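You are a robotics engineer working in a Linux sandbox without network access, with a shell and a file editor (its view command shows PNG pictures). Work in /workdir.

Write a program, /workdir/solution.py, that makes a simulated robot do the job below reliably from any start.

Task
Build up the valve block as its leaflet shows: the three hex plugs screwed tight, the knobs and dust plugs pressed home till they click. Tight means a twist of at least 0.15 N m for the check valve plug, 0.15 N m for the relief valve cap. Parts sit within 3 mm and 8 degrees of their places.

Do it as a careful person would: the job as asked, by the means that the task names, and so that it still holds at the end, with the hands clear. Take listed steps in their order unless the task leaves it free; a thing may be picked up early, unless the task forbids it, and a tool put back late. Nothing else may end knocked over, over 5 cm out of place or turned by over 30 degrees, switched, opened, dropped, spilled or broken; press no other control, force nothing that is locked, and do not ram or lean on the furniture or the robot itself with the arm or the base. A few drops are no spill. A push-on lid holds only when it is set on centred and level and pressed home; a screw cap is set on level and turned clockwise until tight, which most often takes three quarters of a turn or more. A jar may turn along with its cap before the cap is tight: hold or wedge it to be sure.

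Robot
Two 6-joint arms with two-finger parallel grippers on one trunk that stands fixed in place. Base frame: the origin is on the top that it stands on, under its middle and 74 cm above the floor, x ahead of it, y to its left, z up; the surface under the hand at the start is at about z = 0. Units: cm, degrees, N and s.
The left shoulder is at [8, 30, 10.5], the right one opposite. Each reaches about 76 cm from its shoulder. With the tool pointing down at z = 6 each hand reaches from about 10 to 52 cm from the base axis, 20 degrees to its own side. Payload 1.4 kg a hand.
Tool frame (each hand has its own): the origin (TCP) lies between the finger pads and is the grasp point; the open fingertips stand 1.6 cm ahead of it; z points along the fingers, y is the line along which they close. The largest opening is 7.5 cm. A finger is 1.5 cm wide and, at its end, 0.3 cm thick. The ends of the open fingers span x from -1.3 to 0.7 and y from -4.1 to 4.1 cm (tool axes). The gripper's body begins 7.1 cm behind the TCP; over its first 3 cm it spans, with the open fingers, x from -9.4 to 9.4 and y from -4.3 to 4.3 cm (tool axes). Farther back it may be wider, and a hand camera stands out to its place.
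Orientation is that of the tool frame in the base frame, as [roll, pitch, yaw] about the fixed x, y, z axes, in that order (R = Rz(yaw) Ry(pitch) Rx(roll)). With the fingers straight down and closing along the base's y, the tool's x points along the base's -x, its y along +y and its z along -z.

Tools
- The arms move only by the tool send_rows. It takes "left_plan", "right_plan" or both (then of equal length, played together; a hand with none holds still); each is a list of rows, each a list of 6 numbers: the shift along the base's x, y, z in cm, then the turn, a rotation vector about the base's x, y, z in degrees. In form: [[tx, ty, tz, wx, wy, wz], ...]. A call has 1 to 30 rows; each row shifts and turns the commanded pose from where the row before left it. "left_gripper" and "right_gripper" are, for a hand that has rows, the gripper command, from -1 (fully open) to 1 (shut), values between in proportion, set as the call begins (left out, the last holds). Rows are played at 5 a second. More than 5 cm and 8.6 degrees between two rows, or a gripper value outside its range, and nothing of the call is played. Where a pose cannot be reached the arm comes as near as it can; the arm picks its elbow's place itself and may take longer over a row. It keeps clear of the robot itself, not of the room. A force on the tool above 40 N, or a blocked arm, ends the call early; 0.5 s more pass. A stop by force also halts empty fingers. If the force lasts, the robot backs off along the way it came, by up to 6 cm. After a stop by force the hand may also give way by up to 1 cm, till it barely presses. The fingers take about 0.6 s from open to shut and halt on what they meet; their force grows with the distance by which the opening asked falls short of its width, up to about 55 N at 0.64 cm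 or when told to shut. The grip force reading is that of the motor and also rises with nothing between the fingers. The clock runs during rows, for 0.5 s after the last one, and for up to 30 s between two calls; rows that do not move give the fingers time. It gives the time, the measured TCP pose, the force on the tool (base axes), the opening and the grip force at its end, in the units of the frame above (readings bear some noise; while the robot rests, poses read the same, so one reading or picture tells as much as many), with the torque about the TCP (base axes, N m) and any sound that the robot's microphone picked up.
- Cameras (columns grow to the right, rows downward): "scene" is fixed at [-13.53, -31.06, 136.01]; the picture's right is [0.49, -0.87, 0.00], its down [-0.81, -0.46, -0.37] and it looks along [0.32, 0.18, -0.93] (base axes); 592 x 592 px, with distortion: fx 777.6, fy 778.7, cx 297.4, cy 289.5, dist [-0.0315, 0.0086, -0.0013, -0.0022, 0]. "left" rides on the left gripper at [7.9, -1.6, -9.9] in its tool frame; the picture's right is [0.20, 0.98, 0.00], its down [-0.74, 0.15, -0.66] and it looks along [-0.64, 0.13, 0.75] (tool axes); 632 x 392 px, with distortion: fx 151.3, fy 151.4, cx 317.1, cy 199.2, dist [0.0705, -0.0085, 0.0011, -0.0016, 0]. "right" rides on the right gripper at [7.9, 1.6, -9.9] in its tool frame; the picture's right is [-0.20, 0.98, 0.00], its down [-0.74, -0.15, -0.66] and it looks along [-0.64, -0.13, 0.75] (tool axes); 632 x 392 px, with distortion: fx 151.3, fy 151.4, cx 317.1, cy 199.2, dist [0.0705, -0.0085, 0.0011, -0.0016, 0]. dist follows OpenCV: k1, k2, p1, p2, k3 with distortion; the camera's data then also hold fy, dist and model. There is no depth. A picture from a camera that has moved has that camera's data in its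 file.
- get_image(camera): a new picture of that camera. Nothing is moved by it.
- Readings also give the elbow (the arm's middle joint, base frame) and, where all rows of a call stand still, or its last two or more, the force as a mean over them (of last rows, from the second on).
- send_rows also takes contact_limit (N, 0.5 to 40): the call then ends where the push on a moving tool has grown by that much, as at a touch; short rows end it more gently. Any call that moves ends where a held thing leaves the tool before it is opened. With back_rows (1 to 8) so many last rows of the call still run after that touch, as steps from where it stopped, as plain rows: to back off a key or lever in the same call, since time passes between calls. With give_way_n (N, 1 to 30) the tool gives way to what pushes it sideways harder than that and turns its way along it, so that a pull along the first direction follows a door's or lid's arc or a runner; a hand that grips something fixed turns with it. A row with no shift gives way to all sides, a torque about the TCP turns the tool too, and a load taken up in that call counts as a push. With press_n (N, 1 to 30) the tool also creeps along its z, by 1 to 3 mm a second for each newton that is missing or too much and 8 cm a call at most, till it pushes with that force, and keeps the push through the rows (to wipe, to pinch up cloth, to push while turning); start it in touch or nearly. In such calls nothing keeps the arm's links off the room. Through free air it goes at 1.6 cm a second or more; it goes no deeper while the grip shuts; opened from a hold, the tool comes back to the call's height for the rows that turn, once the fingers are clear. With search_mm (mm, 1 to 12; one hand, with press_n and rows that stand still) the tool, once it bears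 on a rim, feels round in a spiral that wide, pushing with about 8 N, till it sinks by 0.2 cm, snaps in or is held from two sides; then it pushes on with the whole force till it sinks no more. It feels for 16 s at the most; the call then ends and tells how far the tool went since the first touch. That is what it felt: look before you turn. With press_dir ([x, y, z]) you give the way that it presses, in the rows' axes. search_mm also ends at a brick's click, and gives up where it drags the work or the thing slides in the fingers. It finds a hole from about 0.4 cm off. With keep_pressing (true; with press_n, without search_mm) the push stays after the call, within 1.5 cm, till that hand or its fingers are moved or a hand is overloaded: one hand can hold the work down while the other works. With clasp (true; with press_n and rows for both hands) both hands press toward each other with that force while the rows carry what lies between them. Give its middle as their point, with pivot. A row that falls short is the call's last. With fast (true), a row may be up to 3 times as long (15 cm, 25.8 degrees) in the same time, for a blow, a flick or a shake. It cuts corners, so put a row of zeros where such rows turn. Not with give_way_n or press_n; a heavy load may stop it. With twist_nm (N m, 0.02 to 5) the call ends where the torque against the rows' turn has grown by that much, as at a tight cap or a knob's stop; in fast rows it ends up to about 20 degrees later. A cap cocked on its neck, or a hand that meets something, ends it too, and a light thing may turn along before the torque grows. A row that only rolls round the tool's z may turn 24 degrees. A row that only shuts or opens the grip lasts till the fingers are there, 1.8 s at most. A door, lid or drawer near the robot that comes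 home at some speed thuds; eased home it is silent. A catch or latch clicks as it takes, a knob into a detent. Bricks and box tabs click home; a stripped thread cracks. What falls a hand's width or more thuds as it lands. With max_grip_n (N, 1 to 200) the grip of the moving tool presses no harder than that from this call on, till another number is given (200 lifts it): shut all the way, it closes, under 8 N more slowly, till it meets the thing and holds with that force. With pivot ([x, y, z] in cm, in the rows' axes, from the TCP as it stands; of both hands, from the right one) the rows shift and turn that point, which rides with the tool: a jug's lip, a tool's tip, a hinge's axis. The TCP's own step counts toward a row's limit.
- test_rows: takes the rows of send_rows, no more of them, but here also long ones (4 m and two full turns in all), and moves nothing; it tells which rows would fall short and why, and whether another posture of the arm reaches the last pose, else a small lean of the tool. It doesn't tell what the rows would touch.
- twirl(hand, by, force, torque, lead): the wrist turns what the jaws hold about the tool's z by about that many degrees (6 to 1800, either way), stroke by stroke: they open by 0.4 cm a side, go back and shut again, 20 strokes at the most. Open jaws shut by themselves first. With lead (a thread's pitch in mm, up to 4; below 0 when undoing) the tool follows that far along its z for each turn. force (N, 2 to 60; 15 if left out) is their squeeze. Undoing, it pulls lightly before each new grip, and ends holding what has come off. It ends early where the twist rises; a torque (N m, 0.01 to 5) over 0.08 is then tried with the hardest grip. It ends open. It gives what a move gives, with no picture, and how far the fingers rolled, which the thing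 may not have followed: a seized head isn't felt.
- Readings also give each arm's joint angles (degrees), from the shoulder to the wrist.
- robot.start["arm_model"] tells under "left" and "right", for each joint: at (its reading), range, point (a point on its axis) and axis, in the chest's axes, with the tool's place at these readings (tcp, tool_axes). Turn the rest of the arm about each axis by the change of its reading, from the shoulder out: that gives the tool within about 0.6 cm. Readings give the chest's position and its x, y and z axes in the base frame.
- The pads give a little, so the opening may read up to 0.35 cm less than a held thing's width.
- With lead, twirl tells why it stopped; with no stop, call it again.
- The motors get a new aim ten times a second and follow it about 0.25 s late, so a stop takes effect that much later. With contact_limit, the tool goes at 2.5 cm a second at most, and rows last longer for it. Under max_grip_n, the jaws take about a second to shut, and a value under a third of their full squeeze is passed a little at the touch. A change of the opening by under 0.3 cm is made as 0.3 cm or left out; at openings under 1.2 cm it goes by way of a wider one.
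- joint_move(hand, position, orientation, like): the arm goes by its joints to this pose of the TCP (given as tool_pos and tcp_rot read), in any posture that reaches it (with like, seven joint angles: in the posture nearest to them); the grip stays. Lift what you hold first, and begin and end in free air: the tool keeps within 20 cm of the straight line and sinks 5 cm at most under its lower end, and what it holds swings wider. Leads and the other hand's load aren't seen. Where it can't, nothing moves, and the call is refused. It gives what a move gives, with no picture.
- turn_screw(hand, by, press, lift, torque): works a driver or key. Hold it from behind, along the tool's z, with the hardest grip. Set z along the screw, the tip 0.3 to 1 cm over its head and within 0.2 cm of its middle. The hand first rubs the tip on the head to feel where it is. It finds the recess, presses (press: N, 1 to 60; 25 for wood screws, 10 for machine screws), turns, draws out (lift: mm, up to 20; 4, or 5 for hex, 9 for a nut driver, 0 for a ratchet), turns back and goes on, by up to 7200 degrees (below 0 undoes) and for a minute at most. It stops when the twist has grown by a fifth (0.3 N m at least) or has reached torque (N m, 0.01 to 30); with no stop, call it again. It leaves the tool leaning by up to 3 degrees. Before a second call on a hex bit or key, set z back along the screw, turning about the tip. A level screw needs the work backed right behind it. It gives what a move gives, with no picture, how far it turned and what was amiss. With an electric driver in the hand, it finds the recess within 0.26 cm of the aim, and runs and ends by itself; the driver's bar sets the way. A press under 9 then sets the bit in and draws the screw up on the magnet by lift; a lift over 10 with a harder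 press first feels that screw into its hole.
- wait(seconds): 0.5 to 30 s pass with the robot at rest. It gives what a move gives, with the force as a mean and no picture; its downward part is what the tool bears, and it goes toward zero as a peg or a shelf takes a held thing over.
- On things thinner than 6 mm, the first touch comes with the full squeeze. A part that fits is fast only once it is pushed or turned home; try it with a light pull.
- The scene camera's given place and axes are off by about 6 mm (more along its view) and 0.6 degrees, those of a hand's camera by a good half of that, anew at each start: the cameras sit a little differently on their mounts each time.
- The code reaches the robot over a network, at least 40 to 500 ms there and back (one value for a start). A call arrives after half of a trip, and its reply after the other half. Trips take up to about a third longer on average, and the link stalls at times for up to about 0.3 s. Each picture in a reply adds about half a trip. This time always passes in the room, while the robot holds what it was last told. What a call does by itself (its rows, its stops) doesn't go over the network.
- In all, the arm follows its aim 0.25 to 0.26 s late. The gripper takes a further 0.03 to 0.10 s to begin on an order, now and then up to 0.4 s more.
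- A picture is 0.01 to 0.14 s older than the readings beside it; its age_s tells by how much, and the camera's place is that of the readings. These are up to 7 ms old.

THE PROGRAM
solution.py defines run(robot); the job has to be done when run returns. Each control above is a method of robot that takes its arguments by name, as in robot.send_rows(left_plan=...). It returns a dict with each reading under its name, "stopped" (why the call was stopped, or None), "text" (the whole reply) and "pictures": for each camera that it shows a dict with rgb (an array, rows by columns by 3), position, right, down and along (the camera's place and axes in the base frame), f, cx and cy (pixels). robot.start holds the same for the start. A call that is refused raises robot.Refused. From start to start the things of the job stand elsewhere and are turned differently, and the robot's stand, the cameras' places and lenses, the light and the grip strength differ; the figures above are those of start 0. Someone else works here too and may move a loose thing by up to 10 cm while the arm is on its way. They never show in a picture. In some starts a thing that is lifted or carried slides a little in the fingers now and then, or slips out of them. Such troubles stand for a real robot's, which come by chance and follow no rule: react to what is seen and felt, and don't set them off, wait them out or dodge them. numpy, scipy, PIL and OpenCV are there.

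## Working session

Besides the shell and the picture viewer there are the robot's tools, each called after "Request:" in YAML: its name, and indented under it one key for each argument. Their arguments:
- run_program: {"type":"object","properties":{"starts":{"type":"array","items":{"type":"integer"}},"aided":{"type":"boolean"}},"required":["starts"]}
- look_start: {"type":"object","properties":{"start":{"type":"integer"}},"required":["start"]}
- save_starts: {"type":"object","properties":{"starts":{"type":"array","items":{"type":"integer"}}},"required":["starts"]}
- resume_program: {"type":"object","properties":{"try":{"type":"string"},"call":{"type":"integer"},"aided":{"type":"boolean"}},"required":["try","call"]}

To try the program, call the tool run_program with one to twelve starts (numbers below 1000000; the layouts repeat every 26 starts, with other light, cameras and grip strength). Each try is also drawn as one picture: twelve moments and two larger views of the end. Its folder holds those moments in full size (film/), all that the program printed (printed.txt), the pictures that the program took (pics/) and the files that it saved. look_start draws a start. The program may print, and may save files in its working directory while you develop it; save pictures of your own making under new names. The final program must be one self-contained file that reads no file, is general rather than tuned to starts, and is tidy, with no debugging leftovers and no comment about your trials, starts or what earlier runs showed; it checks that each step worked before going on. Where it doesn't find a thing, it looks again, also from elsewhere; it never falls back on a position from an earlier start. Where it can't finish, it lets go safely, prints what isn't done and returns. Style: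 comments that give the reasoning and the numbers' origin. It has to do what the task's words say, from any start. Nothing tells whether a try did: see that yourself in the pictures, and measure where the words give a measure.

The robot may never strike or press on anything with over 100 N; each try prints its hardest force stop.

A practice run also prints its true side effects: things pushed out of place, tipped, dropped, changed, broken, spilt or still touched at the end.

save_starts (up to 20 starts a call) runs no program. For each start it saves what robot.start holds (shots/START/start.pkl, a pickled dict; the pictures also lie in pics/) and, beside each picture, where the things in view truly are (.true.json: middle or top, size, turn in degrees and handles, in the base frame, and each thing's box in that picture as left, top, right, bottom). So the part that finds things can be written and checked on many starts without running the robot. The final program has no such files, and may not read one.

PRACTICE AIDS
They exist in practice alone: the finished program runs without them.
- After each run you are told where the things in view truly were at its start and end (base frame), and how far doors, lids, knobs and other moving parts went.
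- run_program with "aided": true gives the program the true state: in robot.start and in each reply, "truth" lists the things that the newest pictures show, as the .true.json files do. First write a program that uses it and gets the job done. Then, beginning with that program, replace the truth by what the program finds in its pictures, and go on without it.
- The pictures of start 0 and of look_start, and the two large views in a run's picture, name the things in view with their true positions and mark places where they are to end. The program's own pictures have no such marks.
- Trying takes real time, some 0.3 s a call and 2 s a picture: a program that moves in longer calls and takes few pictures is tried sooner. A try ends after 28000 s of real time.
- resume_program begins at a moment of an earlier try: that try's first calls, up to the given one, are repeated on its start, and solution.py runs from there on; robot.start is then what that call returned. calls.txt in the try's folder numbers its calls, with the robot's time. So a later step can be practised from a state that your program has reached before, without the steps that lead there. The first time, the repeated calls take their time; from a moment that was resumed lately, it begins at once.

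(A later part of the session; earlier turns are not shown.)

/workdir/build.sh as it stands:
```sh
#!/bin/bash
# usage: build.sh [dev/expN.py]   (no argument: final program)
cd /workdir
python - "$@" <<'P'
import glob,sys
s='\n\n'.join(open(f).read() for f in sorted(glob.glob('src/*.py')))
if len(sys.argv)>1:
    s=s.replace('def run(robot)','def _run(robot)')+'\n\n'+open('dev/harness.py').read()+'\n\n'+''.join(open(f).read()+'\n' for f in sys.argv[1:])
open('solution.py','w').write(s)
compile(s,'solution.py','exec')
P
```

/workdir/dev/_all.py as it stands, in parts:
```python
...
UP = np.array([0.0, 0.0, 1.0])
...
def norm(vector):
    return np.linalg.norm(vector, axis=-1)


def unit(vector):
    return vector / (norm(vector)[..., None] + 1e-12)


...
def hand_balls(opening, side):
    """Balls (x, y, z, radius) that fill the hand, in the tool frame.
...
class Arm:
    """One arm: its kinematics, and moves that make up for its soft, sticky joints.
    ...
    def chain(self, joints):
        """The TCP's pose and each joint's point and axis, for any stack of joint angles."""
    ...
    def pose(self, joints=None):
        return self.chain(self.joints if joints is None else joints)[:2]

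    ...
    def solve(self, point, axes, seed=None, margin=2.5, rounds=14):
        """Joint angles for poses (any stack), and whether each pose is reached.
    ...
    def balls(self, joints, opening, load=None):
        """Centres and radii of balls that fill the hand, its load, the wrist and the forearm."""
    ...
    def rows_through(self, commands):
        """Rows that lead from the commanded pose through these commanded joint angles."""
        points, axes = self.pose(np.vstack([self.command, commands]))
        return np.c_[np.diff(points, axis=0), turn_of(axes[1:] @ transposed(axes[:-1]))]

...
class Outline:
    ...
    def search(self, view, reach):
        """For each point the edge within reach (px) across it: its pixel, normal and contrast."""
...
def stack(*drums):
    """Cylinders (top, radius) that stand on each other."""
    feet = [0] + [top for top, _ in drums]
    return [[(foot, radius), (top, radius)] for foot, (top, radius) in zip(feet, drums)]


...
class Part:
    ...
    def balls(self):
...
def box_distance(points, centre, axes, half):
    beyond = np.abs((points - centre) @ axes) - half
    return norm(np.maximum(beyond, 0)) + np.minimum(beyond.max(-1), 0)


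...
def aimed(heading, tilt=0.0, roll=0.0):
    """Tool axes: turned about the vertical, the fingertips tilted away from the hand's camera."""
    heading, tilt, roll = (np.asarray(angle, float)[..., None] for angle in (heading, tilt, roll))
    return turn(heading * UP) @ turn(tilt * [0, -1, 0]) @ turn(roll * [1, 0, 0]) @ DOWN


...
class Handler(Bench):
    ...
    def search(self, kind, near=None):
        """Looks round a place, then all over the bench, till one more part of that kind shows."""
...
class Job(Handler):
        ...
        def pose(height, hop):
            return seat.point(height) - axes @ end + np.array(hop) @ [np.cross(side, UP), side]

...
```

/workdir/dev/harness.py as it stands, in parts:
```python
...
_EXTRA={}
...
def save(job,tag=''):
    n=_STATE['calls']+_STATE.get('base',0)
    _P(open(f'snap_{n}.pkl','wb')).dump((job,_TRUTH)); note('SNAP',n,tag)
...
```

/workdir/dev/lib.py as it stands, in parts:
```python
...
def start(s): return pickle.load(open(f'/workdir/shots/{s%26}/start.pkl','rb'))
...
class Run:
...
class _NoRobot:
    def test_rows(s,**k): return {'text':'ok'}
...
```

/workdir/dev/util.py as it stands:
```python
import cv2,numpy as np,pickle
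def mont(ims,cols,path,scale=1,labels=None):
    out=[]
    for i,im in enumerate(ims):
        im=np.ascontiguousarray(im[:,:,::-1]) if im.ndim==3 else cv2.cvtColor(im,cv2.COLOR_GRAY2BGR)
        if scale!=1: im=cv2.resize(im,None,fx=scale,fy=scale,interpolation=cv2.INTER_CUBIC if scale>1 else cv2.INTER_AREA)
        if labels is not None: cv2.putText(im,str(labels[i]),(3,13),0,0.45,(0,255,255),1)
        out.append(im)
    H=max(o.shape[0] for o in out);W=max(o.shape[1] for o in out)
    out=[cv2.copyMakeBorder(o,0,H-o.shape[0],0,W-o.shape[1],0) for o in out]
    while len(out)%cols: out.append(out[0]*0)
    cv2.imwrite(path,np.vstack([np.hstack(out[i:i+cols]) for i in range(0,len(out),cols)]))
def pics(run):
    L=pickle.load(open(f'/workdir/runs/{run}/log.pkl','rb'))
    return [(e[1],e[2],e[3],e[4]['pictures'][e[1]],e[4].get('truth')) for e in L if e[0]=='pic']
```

```bash
cd /workdir; for s in 104 108 112 119 123; do echo == $s; grep -v "^\[[0-9]* p[0-9]* [0-9]*s\]     <\|SNAP\|look_at\|plan_grip <" runs/029_start$s/notes.txt | cut -c1-100,170-290 | sed 's/grip(.*q \[[^]]*\])//' | head -45; done
```

```text
== 104
[66 p30 139s] block [26.12 -0.26  6.5 ] able ['left', 'right'] cpu 20
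[66 p30 139s] NOTE odd [('check valve plug', [32.2, -13.5, 1.7], 109)]
[75 p34 184s] FIT [relief valve cap +0.0] cpu 22
[77 p34 190s]     STOP right None ["right hand out of reach, approached as far as the arm can: row 2.0 degrees)"]
[77 p34 190s]   !! travel Trouble the right arm did not get there
[77 p34 190s]   RECOVER
[79 p34 193s] FIT [relief valve cap +0.0] cpu 22
[82 p35 197s]   recheck <relief valve cap [ 16.4  -25.55   1.6 ] t0 g9.6 m0.74> pic35 -> <relief val
[85 p35 200s]     STOP right None ["right hand out of reach, approached as far as the arm can: row 6 degrees)"]
[86 p35 201s]     STOP right None ["right hand out of reach, approached as far as the arm can: row 1 degrees)"]
[87 p35 202s]     STOP right None ["right hand out of reach, approached as far as the arm can: row 1 degrees)"]
[88 p35 203s]     STOP right None ["right hand out of reach, approached as far as the arm can: row 1 degrees)"]
[89 p35 204s]     STOP right None ["right hand out of reach, approached as far as the arm can: row 1 degrees)"]
[89 p35 204s]   !! touch Trouble the fingers did not find the bench
[89 p35 204s]   RECOVER
[91 p35 208s] FIT [relief valve cap +0.0] cpu 23
[105 p36 215s]   recheck <relief valve cap [ 16.32 -25.45   1.6 ] t0 g10.1 m0.78> pic36 -> <relief v
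[113 p36 228s]   touch  -> -
[115 p37 229s]     look <relief valve cap [ 16.06 -25.29   1.6 ] t0 g9.2 m0.74> shift [0.05 0.   0. 
[119 p38 236s]   in_hand right pic38 -> <relief valve cap [-0.3   0.    2.05] t168 g7.6 m0.72> | shi
[119 p38 236s]   take  <relic38 w 3.38 
[122 p39 242s]   hover right [relief valve cap +0.0] ->  | pic39 w 3.38  again [0.31 0.   0.06] m0.6
[129 p39 258s]   set_down right [relief valve cap +0.0] -> None | 
== 108
[61 p28 126s] block [ 26.13 -30.14   6.5 ] able ['right', 'left'] cpu 18
[61 p28 126s] NOTE odd [('spool knob', [44.6, 5.0, 1.4], 52)]
== 112
[64 p29 135s] block [ 26.1  -10.18   6.5 ] able ['right', 'left'] cpu 21
[64 p29 135s] NOTE odd [('relief spring', [35.5, 3.8, 1.0], 90), ('spool knob', [49.5, -44.5, 1.4], 
[74 p33 179s] FIT [relief spring +0.0] cpu 22
[76 p34 188s]   recheck <relief spring [35.35  3.89  1.1 ] t90 g3.6 m0.61> pic34 -> <relief spring [ tilt 90
[80 p34 194s]   touch  -> -
[82 p35 195s]     look <relief spring [35.51  3.92  1.1 ] t90 g4.8 m0.60> shift [0.16 0.   0.  ] tru
[88 p36 205s]   in_hand right pic36 -> <relief spring [-0.61  0.    1.2 ] t102 g2.2 m0.35> | shift [
[88 p36 205s]   take  <reli 2.14 truth-belief(tool) [-0.05 -0.08  0.23] tilt 90
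[95 p36 222s]   set_down right [relief spring +0.0] -> None | 
[97 p37 226s]   recheck <relief spring [ 17.   -50.18   1.77] t37 g2.0 m2.00> pic37 -> <relief sprin-0.1 ] tilt 90
[99 p38 229s]   recheck <relief spring [ 15.84 -50.08   1.1 ] t90 g5.3 m0.69> pic38 -> <relief sprin-0.1 ] tilt 90
[101 p38 232s]   touch  -> 
[103 p39 234s]     look <relief spring [ 15.64 -50.     1.1 ] t90 g3.8 m0.59> shift [ 0.05 -0.05  0.
[109 p40 243s]   in_hand right pic40 -> <relief spring [0.89 0.   1.76] t124 g3.3 m0.60> | shift [0.
[109 p40 243s]   take  <rel40 w 2.11 truth-belief(tool) [-0.55 -0.09  0.53] tilt 90
[111 p40 250s]     STOP right None ["right hand out of reach, approached as far as the arm can: row 0 degrees)"]
[112 p40 250s]     STOP right None ["right hand out of reach, approached as far as the arm can: row 0 degrees)"]
[113 p40 251s]     STOP right None ["right hand out of reach, approached as far as the arm can: row 0 degrees)"]
[114 p40 252s]     STOP right None ["right hand out of reach, approached as far as the arm can: row 0 degrees)"]
[115 p40 253s]     STOP right None ["right hand out of reach, approached as far as the arm can: row 0 degrees)"]
[116 p40 254s]     STOP right None ["right hand out of reach, approached as far as the arm can: row 0 degrees)"]
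[119 p40 258s]   set_down right [relief spring +0.0] -> None | 
[121 p41 263s]   recheck <relief spring [ 17.   -50.18   1.5 ] t7 g2.0 m2.00> pic41 -> None | truth-
[124 p42 268s]   recheck <relief spring [ 14.38 -47.99   1.1 ] t90 g4.9 m0.75> pic42 -> <relief spri -0.1 ] tilt 90
[126 p42 271s]   touch  -> 
[128 p43 272s]     look <relief spring [ 14.31 -48.06   1.1 ] t90 g5.9 m0.73> shift [0.05 0.   0.  ]
[136 p44 285s]   in_hand right pic44 -> <relief spring [-0.39  0.    1.23] t102 g4.0 m0.66> | shift 
[136 p44 285s]   take  <rel44 w 2.11 truth-belief(tool) [-0.27 -0.04  0.42] tilt 90
[142 p44 298s]   set_down right [relief spring +0.0] -> None | 
[144 p45 301s]   recheck <relief spring [ 17.   -50.18   1.77] t37 g2.0 m2.00> pic45 -> <relief spri -0.1 ] tilt 90
[146 p46 304s]   recheck <relief spring [ 15.52 -49.98   1.1 ] t90 g4.1 m0.54> pic46 -> <relief spri -0.1 ] tilt 90
[148 p46 307s]   touch  -> 
[150 p47 308s]     look <relief spring [ 15.28 -49.87   1.1 ] t90 g3.8 m0.59> shift [0.05 0.05 0.  ]
[157 p48 319s]   in_hand right pic48 -> <relief spring [1.  0.  1.7] t124 g3.5 m0.65> | shift [0.1  
[157 p48 319s]   take  <rel48 w 2.11 truth-belief(tool) [-0.5  -0.15  0.43] tilt 90
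[158 p48 324s]     STOP right None ["right hand out of reach, approached as far as the arm can: row 5.0 degrees)"]
[158 p48 324s]   !! travel Trouble the right arm did not get there
[158 p48 324s]   RECOVER
[161 p48 329s]     STOP right None ["right hand out of reach, approached as far as the arm can: row 0 degrees)"]
[162 p48 330s]     STOP right None ["right hand out of reach, approached as far as the arm can: row 0 degrees)"]
[163 p48 330s]     STOP right None ["right hand out of reach, approached as far as the arm can: row 0 degrees)"]
[164 p48 331s]     STOP right None ["right hand out of reach, approached as far as the arm can: row 0 degrees)"]
[165 p48 332s]     STOP right None ["right hand out of reach, approached as far as the arm can: row 0 degrees)"]
[166 p48 333s]     STOP right None ["right hand out of reach, approached as far as the arm can: row 0 degrees)"]
[169 p48 337s]   set_down right [relief spring +0.0] -> None | 
== 119
[61 p27 124s] block [ 26.05 -10.23   6.5 ] able ['right', 'left'] cpu 19
[61 p27 124s] NOTE odd [('relief poppet', [33.6, 5.7, 1.0], 46)]
[72 p31 178s] FIT [relief poppet +0.0] cpu 20
[75 p32 189s]   recheck <relief poppet [33.51  5.57  0.9 ] t0 g3.3 m0.77> pic32 -> <relief poppet [3ilt 46
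[81 p32 200s]   touch  -> -0
[83 p33 201s]     look <relief poppet [33.57  5.67  0.9 ] t0 g3.4 m0.64> shift [0.   0.11 0.  ] trut
[88 p34 210s]   in_hand right pic34 -> <relief poppet [0.59 0.   1.76] t168 g2.7 m0.69> | shift [ 0.
[88 p34 210s]   take  <relie.17 truth-belief(tool) [-0.3  -0.03  0.38] tilt 45
[91 p35 215s]   hover right [relief poppet +0.0] ->  | pic35 w 2.17 truth-belief(tool) [-0.38  0.1  02]
[101 p35 235s]   set_down right [relief poppet +0.0] -> None | 
[102 p36 235s] FIT [relief valve cap +0.0] cpu 24
[106 p37 241s]   recheck <relief valve cap [ 14.6 -33.8   1.6] t0 g9.4 m0.82> pic37 -> <relief valve
[111 p37 247s]     STOP right None ["right hand out of reach, approached as far as the arm can: row 0 degrees)"]
[111 p37 247s]   touch  -> -
[113 p38 249s]     look <relief valve cap [ 14.45 -33.28   1.6 ] t0 g8.9 m0.73> shift [0.   0.05 0. 
[120 p39 261s]   in_hand right pic39 -> <relief valve cap [-0.38  0.    2.22] t168 g7.5 m0.70> | shi
[120 p39 261s]   take  <relic39 w 3.27 
[123 p40 268s]   hover right [relief valve cap +0.0] ->  | pic40 w 3.27  again [-0.08  0.   -0.02] m
[131 p40 286s]   set_down right [relief valve cap +0.0] -> None | 
[132 p41 286s] FIT [steel ball +6.6] cpu 26
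[136 p42 293s]   recheck <steel ball [16.64 25.14  0.95] t0 g0.8 m0.33> pic42 -> <steel ball [16.56 
[140 p42 297s]   touch  -> -0.
[142 p43 299s]     look <steel ball [16.46 25.24  0.95] t0 g0.9 m0.35> shift [ 0.   -0.05  0.  ] tru
[147 p44 308s]   in_hand left pic44 -> <steel ball [-0.03 -0.    1.22] t179 g0.9 m0.54> | shift [-0.
[147 p44 308s]   take  <steel truth-belief(tool) [0.23 0.03 0.07] tilt 1
[150 p45 314s]   hover left [steel ball +6.6] ->  | pic45 w 1.76 truth-belief(tool) [ 0.01 -0.04  0.
[158 p45 330s]   set_down left [steel ball +6.6] -> None | 
== 123
[66 p30 135s] block [26.24 -0.15  6.5 ] able ['left', 'right'] cpu 19
[66 p30 135s] NOTE odd [('check valve plug', [37.8, 36.3, 1.5], 15)]
[77 p34 188s] FIT [check valve plug +6.6] cpu 21
[80 p35 193s]   recheck <check valve plug [37.69 36.37  1.35] t0 g5.7 m0.51> pic35 -> <check valve p] tilt 15
[85 p35 201s]   touch  -> 0.25
[87 p36 203s]     look <check valve plug [37.79 36.27  1.35] t0 g5.2 m0.51> shift [ 0.11 -0.05  0.  
[95 p37 215s]   in_hand left pic37 -> <check valve plug [0.02 0.   2.25] t180 g2.8 m0.30> | shift [-
[95 p37 215s]   take  <check v2.66 truth-belief(tool) [-0.17 -0.1  -0.31] tilt 17
[98 p38 220s]   hover left [check valve plug +6.6] ->  | pic38 w 2.66 truth-belief(tool) [ 0.11 -0.20.04]
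[106 p38 234s]   set_down left [check valve plug +6.6] -> None | 
[107 p39 234s] FIT [check valve o-ring +6.6] cpu 23
[112 p41 244s]   recheck <check valve o-ring [16.53 33.63  2.88] t0 g3.8 m0.60> pic41 -> <check valv07  0.02] tilt 0
[118 p41 251s]   touch  -> -0
[125 p42 262s]   !! take Trouble the fingers shut to 0.0 cm, which is no check valve o-ring
[125 p42 262s]   RECOVER
[127 p42 265s] FIT [check valve o-ring +6.6] cpu 24
[131 p43 268s]   recheck <check valve o-ring [16.49 33.45  2.88] t0 g4.7 m0.66> pic43 -> <check valv38  0.02] tilt 0
[136 p43 272s]   touch  -> -0
[138 p44 274s]     look <check valve o-ring [16.1  33.72  2.88] t0 g2.9 m0.59> shift [0.05 0.   0.  
[143 p45 282s]   in_hand left pic45 -> <check valve o-ring [-0.07  1.1   1.96] t155 g1.6 m0.43> | sh
[143 p45 282s]   take  <check5 w 0.5 truth-belief(tool) [-0.08 -0.4   0.18] tilt 2
[146 p46 289s]   hover left [check valve o-ring +6.6] ->  | pic46 w 0.5 truth-belief(tool) [ 0.12 -0-0.05]
[155 p46 304s]   set_down left [check valve o-ring +6.6] -> None | 
```

```bash
cd /workdir
cat > dev/selfc.py <<'P'
def MODE(robot):
    arms=[Arm(robot,'left'),Arm(robot,'right')]; seed=int(abs(robot.start['pictures']['left']['f'])*1000); rnd=np.random.default_rng(seed); out=[]
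    t0=_time.time()
    for arm in arms:
        Q=[]
        for rep in range(2):
            n=1500
            mast=rnd.random(n)<0.25
            ang=np.radians(rnd.uniform(-125,125,n)); 
            tgt=np.where(mast[:,None],np.c_[rnd.uniform(2,9,n),rnd.uniform(-8,8,n)+4*arm.side,np.zeros(n)],arm.base+np.c_[np.cos(ang),np.sin(ang),0*ang]*rnd.uniform(4,12,(n,1)))
            out_dir=np.where(mast[:,None],unit(np.c_[np.ones(n),rnd.uniform(-.5,1.5,n)*arm.side,np.zeros(n)]),np.c_[np.cos(ang),np.sin(ang),0*ang])
            z=np.where(rnd.random(n)<0.7,rnd.uniform(1,7,n),rnd.uniform(7,22,n))
            tgt[:,2]=z
            axes=aimed(rnd.uniform(0,360,n),rnd.uniform(-48,50,n)*(rnd.random(n)<0.75),rnd.uniform(-28,28,n)*(rnd.random(n)<0.25))
            far=tgt+out_dir*19
            qa,ok=arm.solve(far,axes)
            for i in np.flatnonzero(ok): Q.append((qa[i],far[i],tgt[i],axes[i]))
        for qa,far,tgt,axes in Q[:420]:
            P=far+np.linspace(0,1,26)[1:,None]*(tgt-far)
            q,ok=arm.solve(P,axes,qa,margin=1.0,rounds=20)
            m=int(np.argmin(np.r_[ok,False]))
            if m<3: continue
            path=np.vstack([np.linspace(arm.command,qa,6)[1:],q[:m]])
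            rows=arm.rows_through(path).round(3).tolist()
            try: t=robot._r.test_rows(**{arm.hand+'_plan':rows})['text']
            except Exception as e: t='refused '+str(e)
            out.append((arm.hand,path,t))
            if _time.time()-t0>(200 if arm.side>0 else 400): break
    _EXTRA['self']=out; print(len(out),sum('body' in o[2] for o in out))
P
./build.sh dev/job.py dev/selfc.py
```

```text
(no output)
```

Request:
run_program:
  starts: [3,26,34]

```text
start 3: the program ran to its end; ended at 95 s after 835 calls; force stops 0; side effects: none; picture: runs/030_start3/film.png
truly, at the start (base frame, cm): steel ball middle [33.1, 29.5, 2.8], turned 54.0 degrees; check spring middle [13.4, 30.5, 1.0], turned -95.0 degrees; check valve o-ring middle [20.8, 30.7, 2.9], turned -84.0 degrees; return spring middle [41.0, 12.7, 1.1], turned 79.0 degrees; valve spool middle [38.7, 26.5, 4.5], turned -84.0 degrees; steel ball middle [48.9, -26.3, 1.0], turned -39.0 degrees; check spring middle [40.7, -38.2, 1.0], turned -169.0 degrees; check valve o-ring middle [19.1, -31.6, 2.9], turned -93.0 degrees; return spring middle [33.6, 6.7, 1.1], turned -5.0 degrees; valve spool middle [36.8, -26.4, 4.5], turned -93.0 degrees; relief poppet middle [25.7, 22.5, 2.7], turned 32.0 degrees; relief spring middle [47.1, 27.1, 1.4], turned -50.0 degrees; relief valve o-ring middle [30.7, -32.3, 2.9], turned -93.0 degrees; check valve plug middle [34.5, -12.4, 1.4], turned 74.0 degrees; spool knob middle [32.1, 24.3, 3.1], turned 170.0 degrees; check valve plug middle [24.3, -40.5, 1.4], turned -85.0 degrees
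truly, at the end (base frame, cm): steel ball middle [33.1, 29.5, 2.8], turned 54.0 degrees; check spring middle [13.4, 30.5, 1.0], turned -95.0 degrees; check valve o-ring middle [20.8, 30.7, 2.9], turned -84.0 degrees; return spring middle [41.0, 12.7, 1.1], turned 79.0 degrees; valve spool middle [38.7, 26.5, 4.5], turned -84.0 degrees; steel ball middle [48.9, -26.3, 1.0], turned -39.0 degrees; check spring middle [40.7, -38.2, 1.0], turned -169.0 degrees; check valve o-ring middle [19.1, -31.6, 2.9], turned -93.0 degrees; return spring middle [33.6, 6.7, 1.1], turned -5.0 degrees; valve spool middle [36.8, -26.4, 4.5], turned -93.0 degrees; relief poppet middle [25.7, 22.5, 2.7], turned 32.0 degrees; relief spring middle [47.1, 27.1, 1.4], turned -50.0 degrees; relief valve o-ring middle [30.7, -32.3, 2.9], turned -93.0 degrees; check valve plug middle [34.5, -12.4, 1.4], turned 74.0 degrees; spool knob middle [32.1, 24.3, 3.1], turned 170.0 degrees; check valve plug middle [24.3, -40.5, 1.4], turned -85.0 degrees
835 672
calls 0 pics 0 cpu 4

start 26: the program ran to its end; ended at 250 s after 835 calls; force stops 0; side effects: none; picture: runs/030_start26/film.png
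truly, at the start (base frame, cm): steel ball middle [47.6, 26.6, 1.0], turned 126.0 degrees; check spring middle [39.7, 36.6, 1.0], turned -165.0 degrees; check valve o-ring middle [22.3, 32.2, 2.9], turned -90.0 degrees; return spring middle [32.5, 8.5, 1.1], turned 88.0 degrees; valve spool middle [39.7, 26.0, 4.5], turned -90.0 degrees; steel ball middle [33.1, -23.4, 2.8], turned 1.0 degrees; check spring middle [18.4, 4.3, 1.0], turned 58.0 degrees; check valve o-ring middle [22.3, -32.6, 2.9], turned -90.0 degrees; return spring middle [32.0, -41.7, 1.1], turned 22.0 degrees; valve spool middle [39.7, -26.4, 4.5], turned -90.0 degrees; relief spring middle [18.0, 34.5, 1.4], turned -23.0 degrees; relief valve o-ring middle [33.9, -32.6, 2.9], turned -90.0 degrees; check valve plug middle [20.4, 25.1, 3.2], turned -30.0 degrees; spool knob middle [37.7, 14.0, 1.3], turned -94.0 degrees; dust plug middle [30.5, 36.5, 1.2], turned -164.0 degrees; check valve plug middle [32.2, -13.5, 1.7], turned -151.0 degrees
truly, at the end (base frame, cm): steel ball middle [47.6, 26.6, 1.0], turned 126.0 degrees; check spring middle [39.7, 36.6, 1.0], turned -165.0 degrees; check valve o-ring middle [22.3, 32.2, 2.9], turned -90.0 degrees; return spring middle [32.5, 8.5, 1.1], turned 88.0 degrees; valve spool middle [39.7, 26.0, 4.5], turned -90.0 degrees; steel ball middle [33.1, -23.4, 2.8], turned 1.0 degrees; check spring middle [18.4, 4.3, 1.0], turned 58.0 degrees; check valve o-ring middle [22.3, -32.6, 2.9], turned -90.0 degrees; return spring middle [32.0, -41.7, 1.1], turned 22.0 degrees; valve spool middle [39.7, -26.4, 4.5], turned -90.0 degrees; relief spring middle [18.0, 34.5, 1.4], turned -23.0 degrees; relief valve o-ring middle [33.9, -32.6, 2.9], turned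 -90.0 degrees; check valve plug middle [20.4, 25.1, 3.2], turned -30.0 degrees; spool knob middle [37.7, 14.0, 1.3], turned -94.0 degrees; dust plug middle [30.5, 36.5, 1.2], turned -164.0 degrees; check valve plug middle [32.2, -13.5, 1.7], turned -151.0 degrees
835 671
calls 0 pics 0 cpu 4

start 34: the program ran to its end; ended at 94 s after 835 calls; force stops 0; side effects: none; picture: runs/030_start34/film.png
truly, at the start (base frame, cm): steel ball middle [36.7, -8.9, 1.0], turned -7.0 degrees; check spring middle [12.9, 18.6, 1.0], turned 158.0 degrees; check valve o-ring middle [22.3, 22.2, 2.9], turned -90.0 degrees; return spring middle [39.1, 20.7, 2.9], turned 142.0 degrees; valve spool middle [39.7, 16.0, 4.5], turned -90.0 degrees; steel ball middle [45.3, -38.6, 1.0], turned -113.0 degrees; check spring middle [41.3, -16.6, 1.0], turned -25.0 degrees; check valve o-ring middle [22.5, -41.7, 2.9], turned -91.0 degrees; return spring middle [23.1, -33.1, 2.9], turned 15.0 degrees; valve spool middle [40.0, -35.6, 4.5], turned -91.0 degrees; relief poppet middle [22.1, 15.6, 2.7], turned -131.0 degrees; relief spring middle [35.5, 3.8, 1.0], turned -22.0 degrees; relief valve o-ring middle [34.1, -41.8, 2.9], turned -91.0 degrees; check valve plug middle [14.7, 9.6, 1.4], turned 68.0 degrees; spool knob middle [45.1, 16.2, 1.3], turned 83.0 degrees; dust plug middle [50.3, 18.8, 1.2], turned 36.0 degrees
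truly, at the end (base frame, cm): steel ball middle [36.7, -8.9, 1.0], turned -7.0 degrees; check spring middle [12.9, 18.6, 1.0], turned 158.0 degrees; check valve o-ring middle [22.3, 22.2, 2.9], turned -90.0 degrees; return spring middle [39.1, 20.7, 2.9], turned 142.0 degrees; valve spool middle [39.7, 16.0, 4.5], turned -90.0 degrees; steel ball middle [45.3, -38.6, 1.0], turned -113.0 degrees; check spring middle [41.3, -16.6, 1.0], turned -25.0 degrees; check valve o-ring middle [22.5, -41.7, 2.9], turned -91.0 degrees; return spring middle [23.1, -33.1, 2.9], turned 15.0 degrees; valve spool middle [40.0, -35.6, 4.5], turned -91.0 degrees; relief poppet middle [22.1, 15.6, 2.7], turned -131.0 degrees; relief spring middle [35.5, 3.8, 1.0], turned -22.0 degrees; relief valve o-ring middle [34.1, -41.8, 2.9], turned -91.0 degrees; check valve plug middle [14.7, 9.6, 1.4], turned 68.0 degrees; spool knob middle [45.1, 16.2, 1.3], turned 83.0 degrees; dust plug middle [50.3, 18.8, 1.2], turned 36.0 degrees
835 672
calls 0 pics 0 cpu 4
```

```bash
cd /workdir/dev; export OMP_NUM_THREADS=1; cat > sc.py <<'P'
from lib import *
import re,collections
D=[]; why=collections.Counter()
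for s in (3,26,34):
    r=Run((30,s))
    for hand,path,t in r.extra['self']:
        a=r.arms[hand]
        m=re.search(r'row (\d+): ([^;)]*)(?:; short by ([\d.]+) cm and ([\d.]+) deg)?',t)
        if not m: why[t[:40]]+=1; D.append((a,path[5:],None,0)); continue
        k=int(m.group(1))-1; why[m.group(2)+(' early' if k<6 else '')]+=1
        if 'body' in m.group(2) and k>=6: D.append((a,path[5:k],path[k],float(m.group(3))))
if __name__=='__main__':
    print(why); print(len(D), np.percentile([d[3] for d in D if d[2] is not None],[5,50,95]))
    def gaps(a,q):
        c,rad=a.balls(q,7.5); pts=a.chain(q)[2]; c,rad=c[:-4],rad[:-4]
        def seg(p0,p1):
            s=np.clip((c-p0)@(p1-p0)/norm(p1-p0)**2,0,1)[:,None]; d=norm(c-p0-s*(p1-p0))-rad; return d.min(),c[d.argmin()]
        P,A=a.pose(q); out=[]
        for p0,p1 in ((a.base,pts[0]),(pts[0],pts[1]),(pts[1],pts[2]),(pts[2],pts[3]),(np.zeros(3),4*UP),(np.array([-1,0,4.]),np.array([-1,0,50.]))):
            d,cc=seg(p0,p1); out.append((d,(cc-P)@A))
        return out
    for d in D[:1200:22]:
        if d[2] is None: continue
        g=gaps(d[0],d[2]); i=int(np.argmin([x[0] for x in g]))
        print(d[0].hand[0],d[2].round().astype(int),np.round([x[0] for x in g],1),i,g[i][1].round(1),d[3])
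P
python sc.py
```

```text
Counter({"the arm would meet the robot's body": 1609, 'every row is in reach': 490, "the arm would meet the robot's body early": 406})
2099 [0.4 0.7 1. ]
l [-49 -18 151  53 130 -49] [ 8.8  7.7  7.7  5.2 39.4 39.1] 3 [ -4.4  -0.  -15. ] 1.0
l [-55 -24 140  59 105 -21] [ 9.4  5.4  4.6  5.5 36.8 35.2] 2 [  7.9  -1.6 -10.5] 0.6
l [ 67 -33 149  73 137 102] [ 6.3  4.2  4.2  5.1 16.3 16.6] 1 [-0.6  5.1 -5.6] 1.1
l [ 27 -32 141  75 114  99] [ 7.5  4.   4.   5.4 21.8 20.9] 1 [-0.6  5.1 -5.6] 0.5
l [  3 -30 143  68  90  35] [ 6.9  4.4  4.4  5.5 24.4 22. ] 1 [-0.6  5.1 -5.6] 0.6
l [ 71 -31 140  70  85 -81] [ 8.6  5.1  5.1  5.5 14.5 12.5] 1 [-2.1 -5.1 -5.6] 0.4
l [ -52  -28  157   59   44 -101] [ 5.5  5.2  5.3  5.1 31.4 31.2] 3 [ -4.4  -0.  -15. ] 0.6
l [-140  -13  134   73   80   34] [ 8.1  6.3  6.3  5.5 35.5 34.6] 3 [ -4.4   0.  -15. ] 0.5
l [-66 -21 145  58  96  17] [ 6.8  3.4  3.3  5.5 33.4 32.6] 2 [  7.9  -1.6 -10.5] 0.9
l [-107   13  129   75   67   27] [ 9.6  8.5  8.5  5.4 40.1 40.4] 3 [ -4.4   0.  -15. ] 1.0
l [-88 -26 141  68 101 104] [ 9.1  6.   6.   5.5 38.  37.3] 3 [ -4.4  -0.  -15. ] 0.8
l [ -3 -35 142  71  79 -77] [ 7.4  3.7  3.7  5.5 28.  27. ] 1 [-0.6 -5.1 -5.6] 0.8
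r [  4   7 136  69 100 -17] [ 6.3  6.3  3.6  5.5 30.6 31. ] 2 [  7.9   1.6 -10.5] 0.7
r [-126    5  135   67   89    2] [ 8.7  5.5  3.3  5.5 34.5 34.6] 2 [  7.9   1.6 -10.5] 0.5
r [-71 -32 132  80  90 -16] [ 8.   5.7  2.9  5.5 33.9 29.9] 2 [  7.9   1.6 -10.5] 0.7
r [-73 -25 141  64  90  46] [ 8.6  5.8  5.8  5.5 38.7 37.5] 3 [ -4.4  -0.  -15. ] 1.0
r [-132  -34  151   58   97   53] [ 6.1  4.5  4.5  5.5 33.1 32.7] 1 [-0.4 -3.5 -8. ] 0.9
r [  0 -19 143  68  76  51] [ 6.9  4.2  4.2  5.5 24.9 21.8] 1 [-0.6 -5.1 -5.6] 0.5
r [ -9 -22 135  67  91 -21] [10.2  5.8  3.9  5.5 33.2 32.8] 2 [  7.9   1.6 -10.5] 0.6
r [ 39 -31 148  63  90  96] [ 6.5  4.4  4.4  5.5 15.8 13.6] 1 [-5.1 -5.1 -5.6] 0.8
r [ 64 -22 150  25  91   3] [ 8.6  7.3  7.3  5.5 12.7 13. ] 3 [ -4.4   0.  -15. ] 0.7
r [ 46 -15 151  50  54  81] [ 9.1  8.9  9.   5.3  9.8 10.1] 3 [ -4.4  -0.  -15. ] 0.9
r [-48 -38 154  46  98  24] [ 5.6  4.3  4.3  5.5 30.9 31. ] 1 [  7.9   1.6 -10.5] 0.9
r [ 91  -9 135  47  82 -53] [14.8 12.4 12.4  5.5  5.2  3.2] 5 [-8.4 -3.5 -8. ] 0.5
l [ 78  -1 125  56  90 104] [18.3 16.1 16.1  5.5  8.1  0.3] 5 [  7.9  -1.6 -10.5] 0.4
l [-31 -15 140  51  94 -16] [ 8.   4.3  4.2  5.5 36.4 35.7] 2 [  7.9  -1.6 -10.5] 0.6
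l [ 77  -9 128  61  90  94] [16.3 13.7 13.7  5.5  8.1  1.1] 5 [  7.9  -1.6 -10.5] 0.4
l [ 29 -23 144  75  63  57] [ 6.4  3.7  3.7  5.4 15.4 14.8] 1 [-5.1  5.1 -5.6] 1.0
l [ 34 -37 144  81 138 106] [ 7.5  4.4  4.4  5.  23.7 23.7] 1 [-0.6  5.1 -5.6] 0.8
l [ 39  -9 142  62  80  33] [ 7.2  6.   6.   5.5 17.6 17.6] 3 [ -4.4   0.  -15. ] 0.9
l [-97 -19 146  53  90 -70] [ 9.   7.7  7.7  5.5 38.4 37.5] 3 [ -4.4  -0.  -15. ] 0.5
l [-100  -25  140   69   75 -105] [ 9.3  6.1  6.1  5.5 38.9 38.4] 3 [ -4.4   0.  -15. ] 0.8
l [-45 -13 138  55  90 -21] [ 8.5  4.7  4.5  5.5 37.4 36.5] 2 [  7.9  -1.6 -10.5] 0.3
l [ 87  -5 123  62  90  94] [18.1 15.3 15.3  5.5  3.4  2.6] 5 [  7.9  -1.6 -10.5] 0.4
l [-125   -6  132   73   81   25] [ 8.7  7.6  7.6  5.5 37.8 37. ] 3 [ -4.4   0.  -15. ] 1.0
l [-116  -23  148   55   92   93] [ 8.4  7.   7.   5.5 35.8 35.6] 3 [ -4.4  -0.  -15. ] 0.9
l [ 84 -42 163   8  90 -23] [9.6 9.3 9.4 5.5 7.7 5.3] 5 [-8.1 -5.1 -5.6] 0.7
l [ 79 -10 139  51  90 -14] [7.8 4.2 4.1 5.5 7.2 7.1] 2 [  7.9  -1.6 -10.5] 0.5
l [-25 -39 144  65  83 -38] [ 7.9  4.7  4.   5.5 32.7 32.3] 2 [  7.9  -1.6 -10.5] 0.7
r [ 92   6 136  69 117 -37] [ 9.3  7.2  7.2  5.4 10.6  8.8] 3 [ -4.4   0.  -15. ] 0.6
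r [ 71   6 128  44  70  96] [20.1 18.9 18.9  5.4  4.7  2.4] 5 [  7.9   1.6 -10.5] 0.4
r [ 76   0 128  72  97 -18] [10.2  8.7  5.4  5.5 10.4 10.2] 2 [  7.9   1.6 -10.5] 0.9
r [-38 -32 141  71  90 -78] [ 7.9  4.3  4.3  5.5 34.7 34.2] 1 [-2.1  5.1 -5.6] 0.5
```

```bash
cd /workdir/dev; export OMP_NUM_THREADS=1; cat > sc2.py <<'P'
from sc import *
B=[];F=[]
for a,ok,bad,short in D:
    if bad is not None and len(ok):
        step=norm(a.pose(bad)[0]-a.pose(ok[-1])[0]); q=bad+(ok[-1]-bad)*short/step; B.append((a,q))
    elif len(ok): F.append((a,ok[-1]))
def pack(L):
    o=[a.chain(q) for a,q in L]
    return dict(P=np.array([x[0] for x in o]),A=np.array([x[1] for x in o]),pts=np.array([x[2] for x in o]),base=np.array([a.base for a,q in L]),side=np.array([a.side for a,q in L]),q=np.array([q for a,q in L]))
B=pack(B[::1]);F=pack(F)
def seg(c,p0,p1):
    p0,p1=p0[:,None],p1[:,None]; s=np.clip(((c-p0)*(p1-p0)).sum(-1)/norm(p1-p0)**2,0,1)[...,None]; return norm(c-p0-s*(p1-p0))
def G(x,d,full=False):
    S=x[10:].reshape(-1,4); n=len(d['P']); loc=S[None,:,:3]*np.c_[np.ones(n),d['side'],np.ones(n)][:,None]
    c=d['P'][:,None]+np.einsum('nij,nkj->nki',d['A'],loc); one=np.ones((n,1))
    sh,el=d['pts'][:,1],d['pts'][:,2]
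    g=np.stack([seg(c,d['base'],d['base']+x[0]*UP)-x[1], seg(c,sh+x[2]*unit(el-sh),el)-3.5, seg(c,one*[x[3],0,0],one*[x[3],0,x[4]])-x[5], seg(c,one*[x[6],0,0],one*[x[7],0,40])-x[8]],1)-S[:,3]
    return g if full else g.min((1,2))
if __name__=='__main__':
    x=np.r_[6,5,0, 0,3,6, -1,-1,3,0, [7.9,-1.6,-10.5,3, -1,3.5,-6,3.5, -1,-3.5,-6,3.5, -6,3.5,-6.5,3.5, -6,-3.5,-6.5,3.5, -4.4,0,-12,5, -0.5,2.5,-1,2.5, -0.5,-2.5,-1,2.5, -4.4,0,-18,4]]
    x0=x.copy()
    for fs in (1,0.3,0.15):
        x=least_squares(lambda x:np.r_[G(x,B),np.minimum(G(x,F),0),0.03*(x-x0)],x,loss='soft_l1',f_scale=fs,max_nfev=40).x
        g=G(x,B); print(np.percentile(g,[0,1,5,25,50,75,95,99,100]),np.percentile(G(x,F),[0,1,5]))
    print(x[:10]); print(x[10:].reshape(-1,4)); np.save('sc.npy',x)
    gg=G(x,B,True); k=gg.reshape(len(gg),-1).argmin(1); print(np.bincount(k,minlength=gg[0].size).reshape(gg[0].shape))
    for i in np.argsort(-g)[:12]: print(B['q'][i].round(),B['P'][i].round(),round(g[i],1),divmod(k[i],gg.shape[2]))
P
python sc2.py
```

```text
[-4.57 -3.27 -1.44 -0.48 -0.05  0.62  2.03  2.65  3.65] [-1.98 -1.62 -0.69]
[-4.5  -3.22 -1.37 -0.39  0.    0.62  2.14  2.69  3.87] [-1.82 -1.58 -0.61]
[-4.41 -3.13 -1.32 -0.36  0.01  0.64  2.18  2.77  3.98] [-1.75 -1.62 -0.56]
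[-0.6   7.4   2.69  0.06  3.73  3.32  4.14 -9.26 -0.15  0.  ]
[[  7.82  -1.91 -13.79   3.83]
 [  0.19   6.84  -5.8    3.53]
 [  1.36  -7.79  -9.28   1.59]
 [ -8.01   4.95  -8.89   4.54]
 [ -6.56  -4.96  -7.42   4.98]
 [ -9.26   1.96 -13.91   3.87]
 [ -1.24   4.53  -6.96   4.87]
 [ -0.59  -2.85  -2.32   4.56]
 [ -2.05   1.9  -21.17   7.21]]
[[ 24 146   6  46  39   0   0  84   0]
 [366 228 152  55  58   0  43  33   6]
 [  8   0   0   3  39   3   0  90   0]
 [ 58   0   6  42  51  15   0   3   5]]
[-81.   1. 126.  74.  81.  22.] [ 12. -43.   6.] 4.0 (np.int64(1), np.int64(1))
[-81.   1. 126.  74.  81.  22.] [ 12. -43.   6.] 4.0 (np.int64(1), np.int64(1))
[-81.   1. 126.  74.  81.  22.] [ 12. -43.   6.] 4.0 (np.int64(1), np.int64(1))
[-55. -30. 151.  42.  52. -63.] [ 22. -41.   4.] 3.5 (np.int64(1), np.int64(2))
[-111.    1.  125.   75.   79.   27.] [  6. -45.   7.] 3.5 (np.int64(1), np.int64(1))
[-111.    1.  125.   75.   79.   27.] [  6. -45.   7.] 3.5 (np.int64(1), np.int64(1))
[-55. -30. 151.  42.  52. -63.] [ 22. -41.   4.] 3.5 (np.int64(1), np.int64(2))
[-55. -30. 151.  42.  52. -63.] [ 22. -41.   4.] 3.5 (np.int64(1), np.int64(2))
[-111.    1.  125.   75.   79.   26.] [  6. -45.   7.] 3.4 (np.int64(1), np.int64(1))
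[-117.   -3.  133.   71.   83.   87.] [ 5. 46.  4.] 3.0 (np.int64(1), np.int64(1))
[-117.   -3.  133.   71.   83.   87.] [ 5. 46.  4.] 3.0 (np.int64(1), np.int64(1))
[-117.   -2.  133.   71.   83.   87.] [ 5. 46.  4.] 3.0 (np.int64(1), np.int64(1))
```

```bash
cd /workdir/dev; export OMP_NUM_THREADS=1; sed -i 's/for s in (3,26,34):/for s in (3,):/' sc.py; cat > sc3.py <<'P'
from sc2 import *
def split(d,m): return {k:v[m] for k,v in d.items()}
def groups(d):
    a=Run((30,3)).arms['left']; hb=hand_balls(7.5,1); n=len(d['P'])
    loc=hb[None,:,:3]*np.c_[np.ones(n),d['side'],np.ones(n)][:,None]
    c=d['P'][:,None]+np.einsum('nij,nkj->nki',d['A'],loc); one=np.ones((n,1)); sh,el=d['pts'][:,1],d['pts'][:,2]
    g=np.stack([seg(c,d['base'],d['base']+6.4*UP),norm(c-sh[:,None]),seg(c,sh,el),box_distance(c-d['base'][:,None],np.zeros(3),np.eye(3),np.array([3.9,10.3,0.5])),
        seg(c,0*one*UP,one*[0,0,4.]),seg(c,one*[-1,0,4.],one*[-1,0,50.])],1)-hb[:,3]
    z=hb[:,2]; gr=np.where(hb[:,0]>1.5,3,np.where(z>-3.5,0,np.where(z>-9,1,2)))
    return np.stack([g[...,gr==k].min(-1) for k in range(4)],-1)
gb,gf=groups(B),groups(F)
x0=np.array([[6,6,6,6],[4,4,4,4],[3.5,4,4,4],[2,2,2,2],[7,7,7,7],[2,2,2,2.]]).ravel(); x=x0
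f=lambda x,g:(g-x.reshape(6,4)).min((1,2))
for fs in (1,.3,.15):
    x=least_squares(lambda x:np.r_[f(x,gb),np.minimum(f(x,gf),0),0.03*(x-x0)],x,loss='soft_l1',f_scale=fs).x
g=f(x,gb); print(len(g),np.percentile(g,[0,1,5,25,50,75,95,99,100])); print(x.reshape(6,4))
k=(gb-x.reshape(6,4)).reshape(len(gb),-1).argmin(1); print(np.bincount(k,minlength=24).reshape(6,4))
for j in np.unique(k): print(divmod(j,4),(k==j).sum(),np.percentile(g[k==j],[0,10,50,90,100]))
for i in np.argsort(-g)[:10]: print(B['q'][i].round(),B['P'][i].round(),round(g[i],1),divmod(k[i],4),gb[i].min(1).round(1))
P
python sc3.py | sed 's/np.int64//g'
```

```text
537 [-3.62 -2.2  -1.33 -0.4   0.03  0.43  1.47  2.37  4.28]
[[4.81 4.03 6.   4.21]
 [4.98 4.   4.   4.77]
 [3.5  4.88 4.   4.1 ]
 [2.3  0.83 2.   3.5 ]
 [5.35 5.28 7.06 5.47]
 [2.   0.93 1.08 1.25]]
[[  0   1   0   0]
 [ 23   0   0  64]
 [  0 135   0  39]
 [140  16   0  11]
 [ 29  37   6  10]
 [  0   8   4  14]]
((0), (1)) 1 [-0. -0. -0. -0. -0.]
((1), (0)) 23 [-0.22 -0.13 -0.    0.16  1.81]
((1), (3)) 64 [-1.01 -0.59 -0.    0.43  0.63]
((2), (1)) 135 [-1.05 -0.56 -0.02  0.82  2.58]
((2), (3)) 39 [-1.17 -0.88  0.07  0.56  1.14]
((3), (0)) 140 [-2.93 -1.6   0.07  1.35  2.4 ]
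((3), (1)) 16 [-2.16 -1.67 -0.02  1.83  2.52]
((3), (3)) 11 [-3.62 -1.24 -0.04  1.05  1.07]
((4), (0)) 29 [-1.6  -0.82  0.08  0.24  0.57]
((4), (1)) 37 [-1.5  -1.14  0.03  0.59  3.67]
((4), (2)) 6 [-1.55 -1.5  -0.44  0.89  1.21]
((4), (3)) 10 [-1.28 -1.15  0.08  0.51  0.61]
((5), (1)) 8 [-1.46 -1.26  0.44  2.11  4.28]
((5), (2)) 4 [-1.3  -0.88  0.08  2.    2.82]
((5), (3)) 14 [-0.77 -0.72  0.06  0.82  1.1 ]
[103. -14. 128.  65. 133. -91.] [15. -6. 15.] 4.3 ((5), (1)) [16.3 13.2 13.2 12.9  9.7  5.2]
[109. -10. 128.  77. 122. -63.] [13. 12. 12.] 3.7 ((4), (1)) [13.6 10.5 10.4 10.3  8.9  5.9]
[102.  -7. 116.  82.  94. -19.] [  5. -14.  12.] 2.8 ((5), (2)) [13.9 11.4  7.4 10.  11.7  3.9]
[ 67. -26. 151.  51. 118. -97.] [ 23. -20.   5.] 2.6 ((2), (1)) [ 8.2  7.5  7.5  4.3 17.6 17.9]
[-126.  -14.  147.   53.   55.   80.] [ 8. 50.  6.] 2.5 ((3), (1)) [10.   9.1  9.1  3.3 39.1 39.1]
[-111.    1.  125.   75.   79.   27.] [  6. -45.   7.] 2.4 ((3), (0)) [11.   9.9  9.9  4.7 41.1 41.1]
[-54. -26. 152.  50.  73. 101.] [23. 37.  3.] 2.3 ((2), (1)) [ 7.6  7.2  7.2  3.8 37.  37.4]
[-103.    3.  137.   69.   59.   44.] [ 15. -44.   6.] 2.2 ((3), (0)) [10.1  7.8  7.8  3.8 40.6 40.4]
[ 69. -22. 136.  67.  90. -39.] [ 13. -18.   7.] 2.1 ((3), (0)) [10.3  7.5  7.   4.4 14.4 12.6]
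[-94. -25. 137.  65.  85. -59.] [ 2. 45.  7.] 2.1 ((3), (0)) [10.4  7.1  7.1  4.4 38.2 36.3]
```

```bash
cd /workdir/dev; export OMP_NUM_THREADS=1; cat > sc4.py <<'P'
from sc2 import *
def G2(x,d,full=False,soft=0):
    S=x[12:].reshape(-1,4); n=len(d['P']); loc=S[None,:,:3]*np.c_[np.ones(n),d['side'],np.ones(n)][:,None]
    c=d['P'][:,None]+np.einsum('nij,nkj->nki',d['A'],loc); one=np.ones((n,1))
    sh,el=d['pts'][:,1],d['pts'][:,2]
    g=np.stack([seg(c,d['base']+[x[0],-x[1],x[2]],d['base']+[x[0],x[1],x[2]])-x[3], seg(c,sh+x[4]*unit(el-sh),el)-3.5, seg(c,d['base'],d['base']+x[5]*UP)-x[6],
       seg(c,one*[x[7],0,0],one*[x[7],0,x[8]])-x[9], seg(c,one*[x[10],0,0],one*[x[10],0,50])-x[11]],1)-S[:,3]
    if full: return g
    if soft: return -soft*np.log(np.exp(-np.clip(g,-20,20)/soft).sum((1,2)))
    return g.min((1,2))
if __name__=='__main__':
  best=None; rnd=np.random.default_rng(0)
  for t in range(4):
    x=np.r_[0,7,0,4.5, 0, 6,4.5, 0,3,5, -1,1.5, [7.9,-1.6,-10.5,3, -2,3.5,-5.5,3.5, -2,-3.5,-5.5,3.5, -7,3.5,-7,3.5, -7,-3.5,-7,3.5, -4.4,0,-13,4, -0.5,4,-.5,2, -0.5,-4,-.5,2]]
    x0=x.copy(); x=x+rnd.normal(size=len(x))*0.5*(t>0)
    for fs,soft in ((1,.5),(0.4,.2),(0.25,0.05)):
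        x=least_squares(lambda x:np.r_[G2(x,B,soft=soft),np.minimum(G2(x,F,soft=soft),0),0.08*(x-x0)],x,loss='soft_l1',f_scale=fs,max_nfev=30).x
    g=G2(x,B); print(np.percentile(g,[0,1,5,25,50,75,95,99,100]),np.percentile(G2(x,F),[0,1,5]))
    if best is None or np.abs(g).mean()<best[0]: best=(np.abs(g).mean(),x)
  x=best[1]; g=G2(x,B)
  print(x[:12]); print(x[12:].reshape(-1,4)); np.save('sc.npy',x)
  gg=G2(x,B,True); k=gg.reshape(len(gg),-1).argmin(1); print(np.bincount(k,minlength=gg[0].size).reshape(gg[0].shape))
  for i in np.argsort(-g)[:6]: print(B['q'][i].round(),B['P'][i].round(),round(g[i],1),divmod(k[i],gg.shape[2]))
P
python sc4.py | sed 's/np.int64//g'
```

```text
[-2.33 -1.32 -0.7  -0.2   0.03  0.19  0.58  1.13  3.59] [-1.38 -1.02 -0.42]
[-2.33 -1.32 -0.7  -0.2   0.03  0.19  0.58  1.13  3.59] [-1.38 -1.02 -0.42]
[-2.32 -1.28 -0.74 -0.19  0.02  0.19  0.6   1.15  2.34] [-1.25 -1.01 -0.44]
[-2.33 -1.32 -0.7  -0.2   0.03  0.19  0.58  1.13  3.59] [-1.38 -1.02 -0.42]
[ 0.14  7.17  4.1   3.09 -0.46  6.    3.12 -0.72  4.23  4.57 -0.77  0.25]
[[  8.61  -1.98 -11.73   2.61]
 [ -0.63   5.27  -6.03   2.75]
 [ -0.11  -4.81  -5.59   2.87]
 [ -7.65   4.54  -5.82   3.12]
 [ -6.56  -4.31  -5.84   3.75]
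 [ -5.77   3.27 -18.86   5.27]
 [ -0.3    3.54  -0.53   2.56]
 [ -0.49  -3.7   -0.42   2.56]]
[[16 17 16 15 18  0 70 48]
 [96 55 40 11  8  3  6 10]
 [ 0  0  0  0  0  0  0  0]
 [ 9  0 12  8 25  0  2 21]
 [13  0  0  2  5 11  0  0]]
[109. -10. 128.  77. 122. -63.] [13. 12. 12.] 2.3 ((4), (5))
[103. -14. 128.  65. 133. -91.] [15. -6. 15.] 1.9 ((4), (5))
[-139.  -12.  134.   72.   80.   35.] [ 1. 41.  7.] 1.2 ((0), (6))
[-107.  -22.  145.   57.   90.  101.] [  5. -47.   3.] 1.2 ((0), (1))
[ 87.  15. 100.  65.  90. -71.] [12.  2.  7.] 1.2 ((4), (4))
[ 90.  -7. 124.  64.  90.   0.] [ 6. 11.  7.] 1.2 ((4), (4))
```

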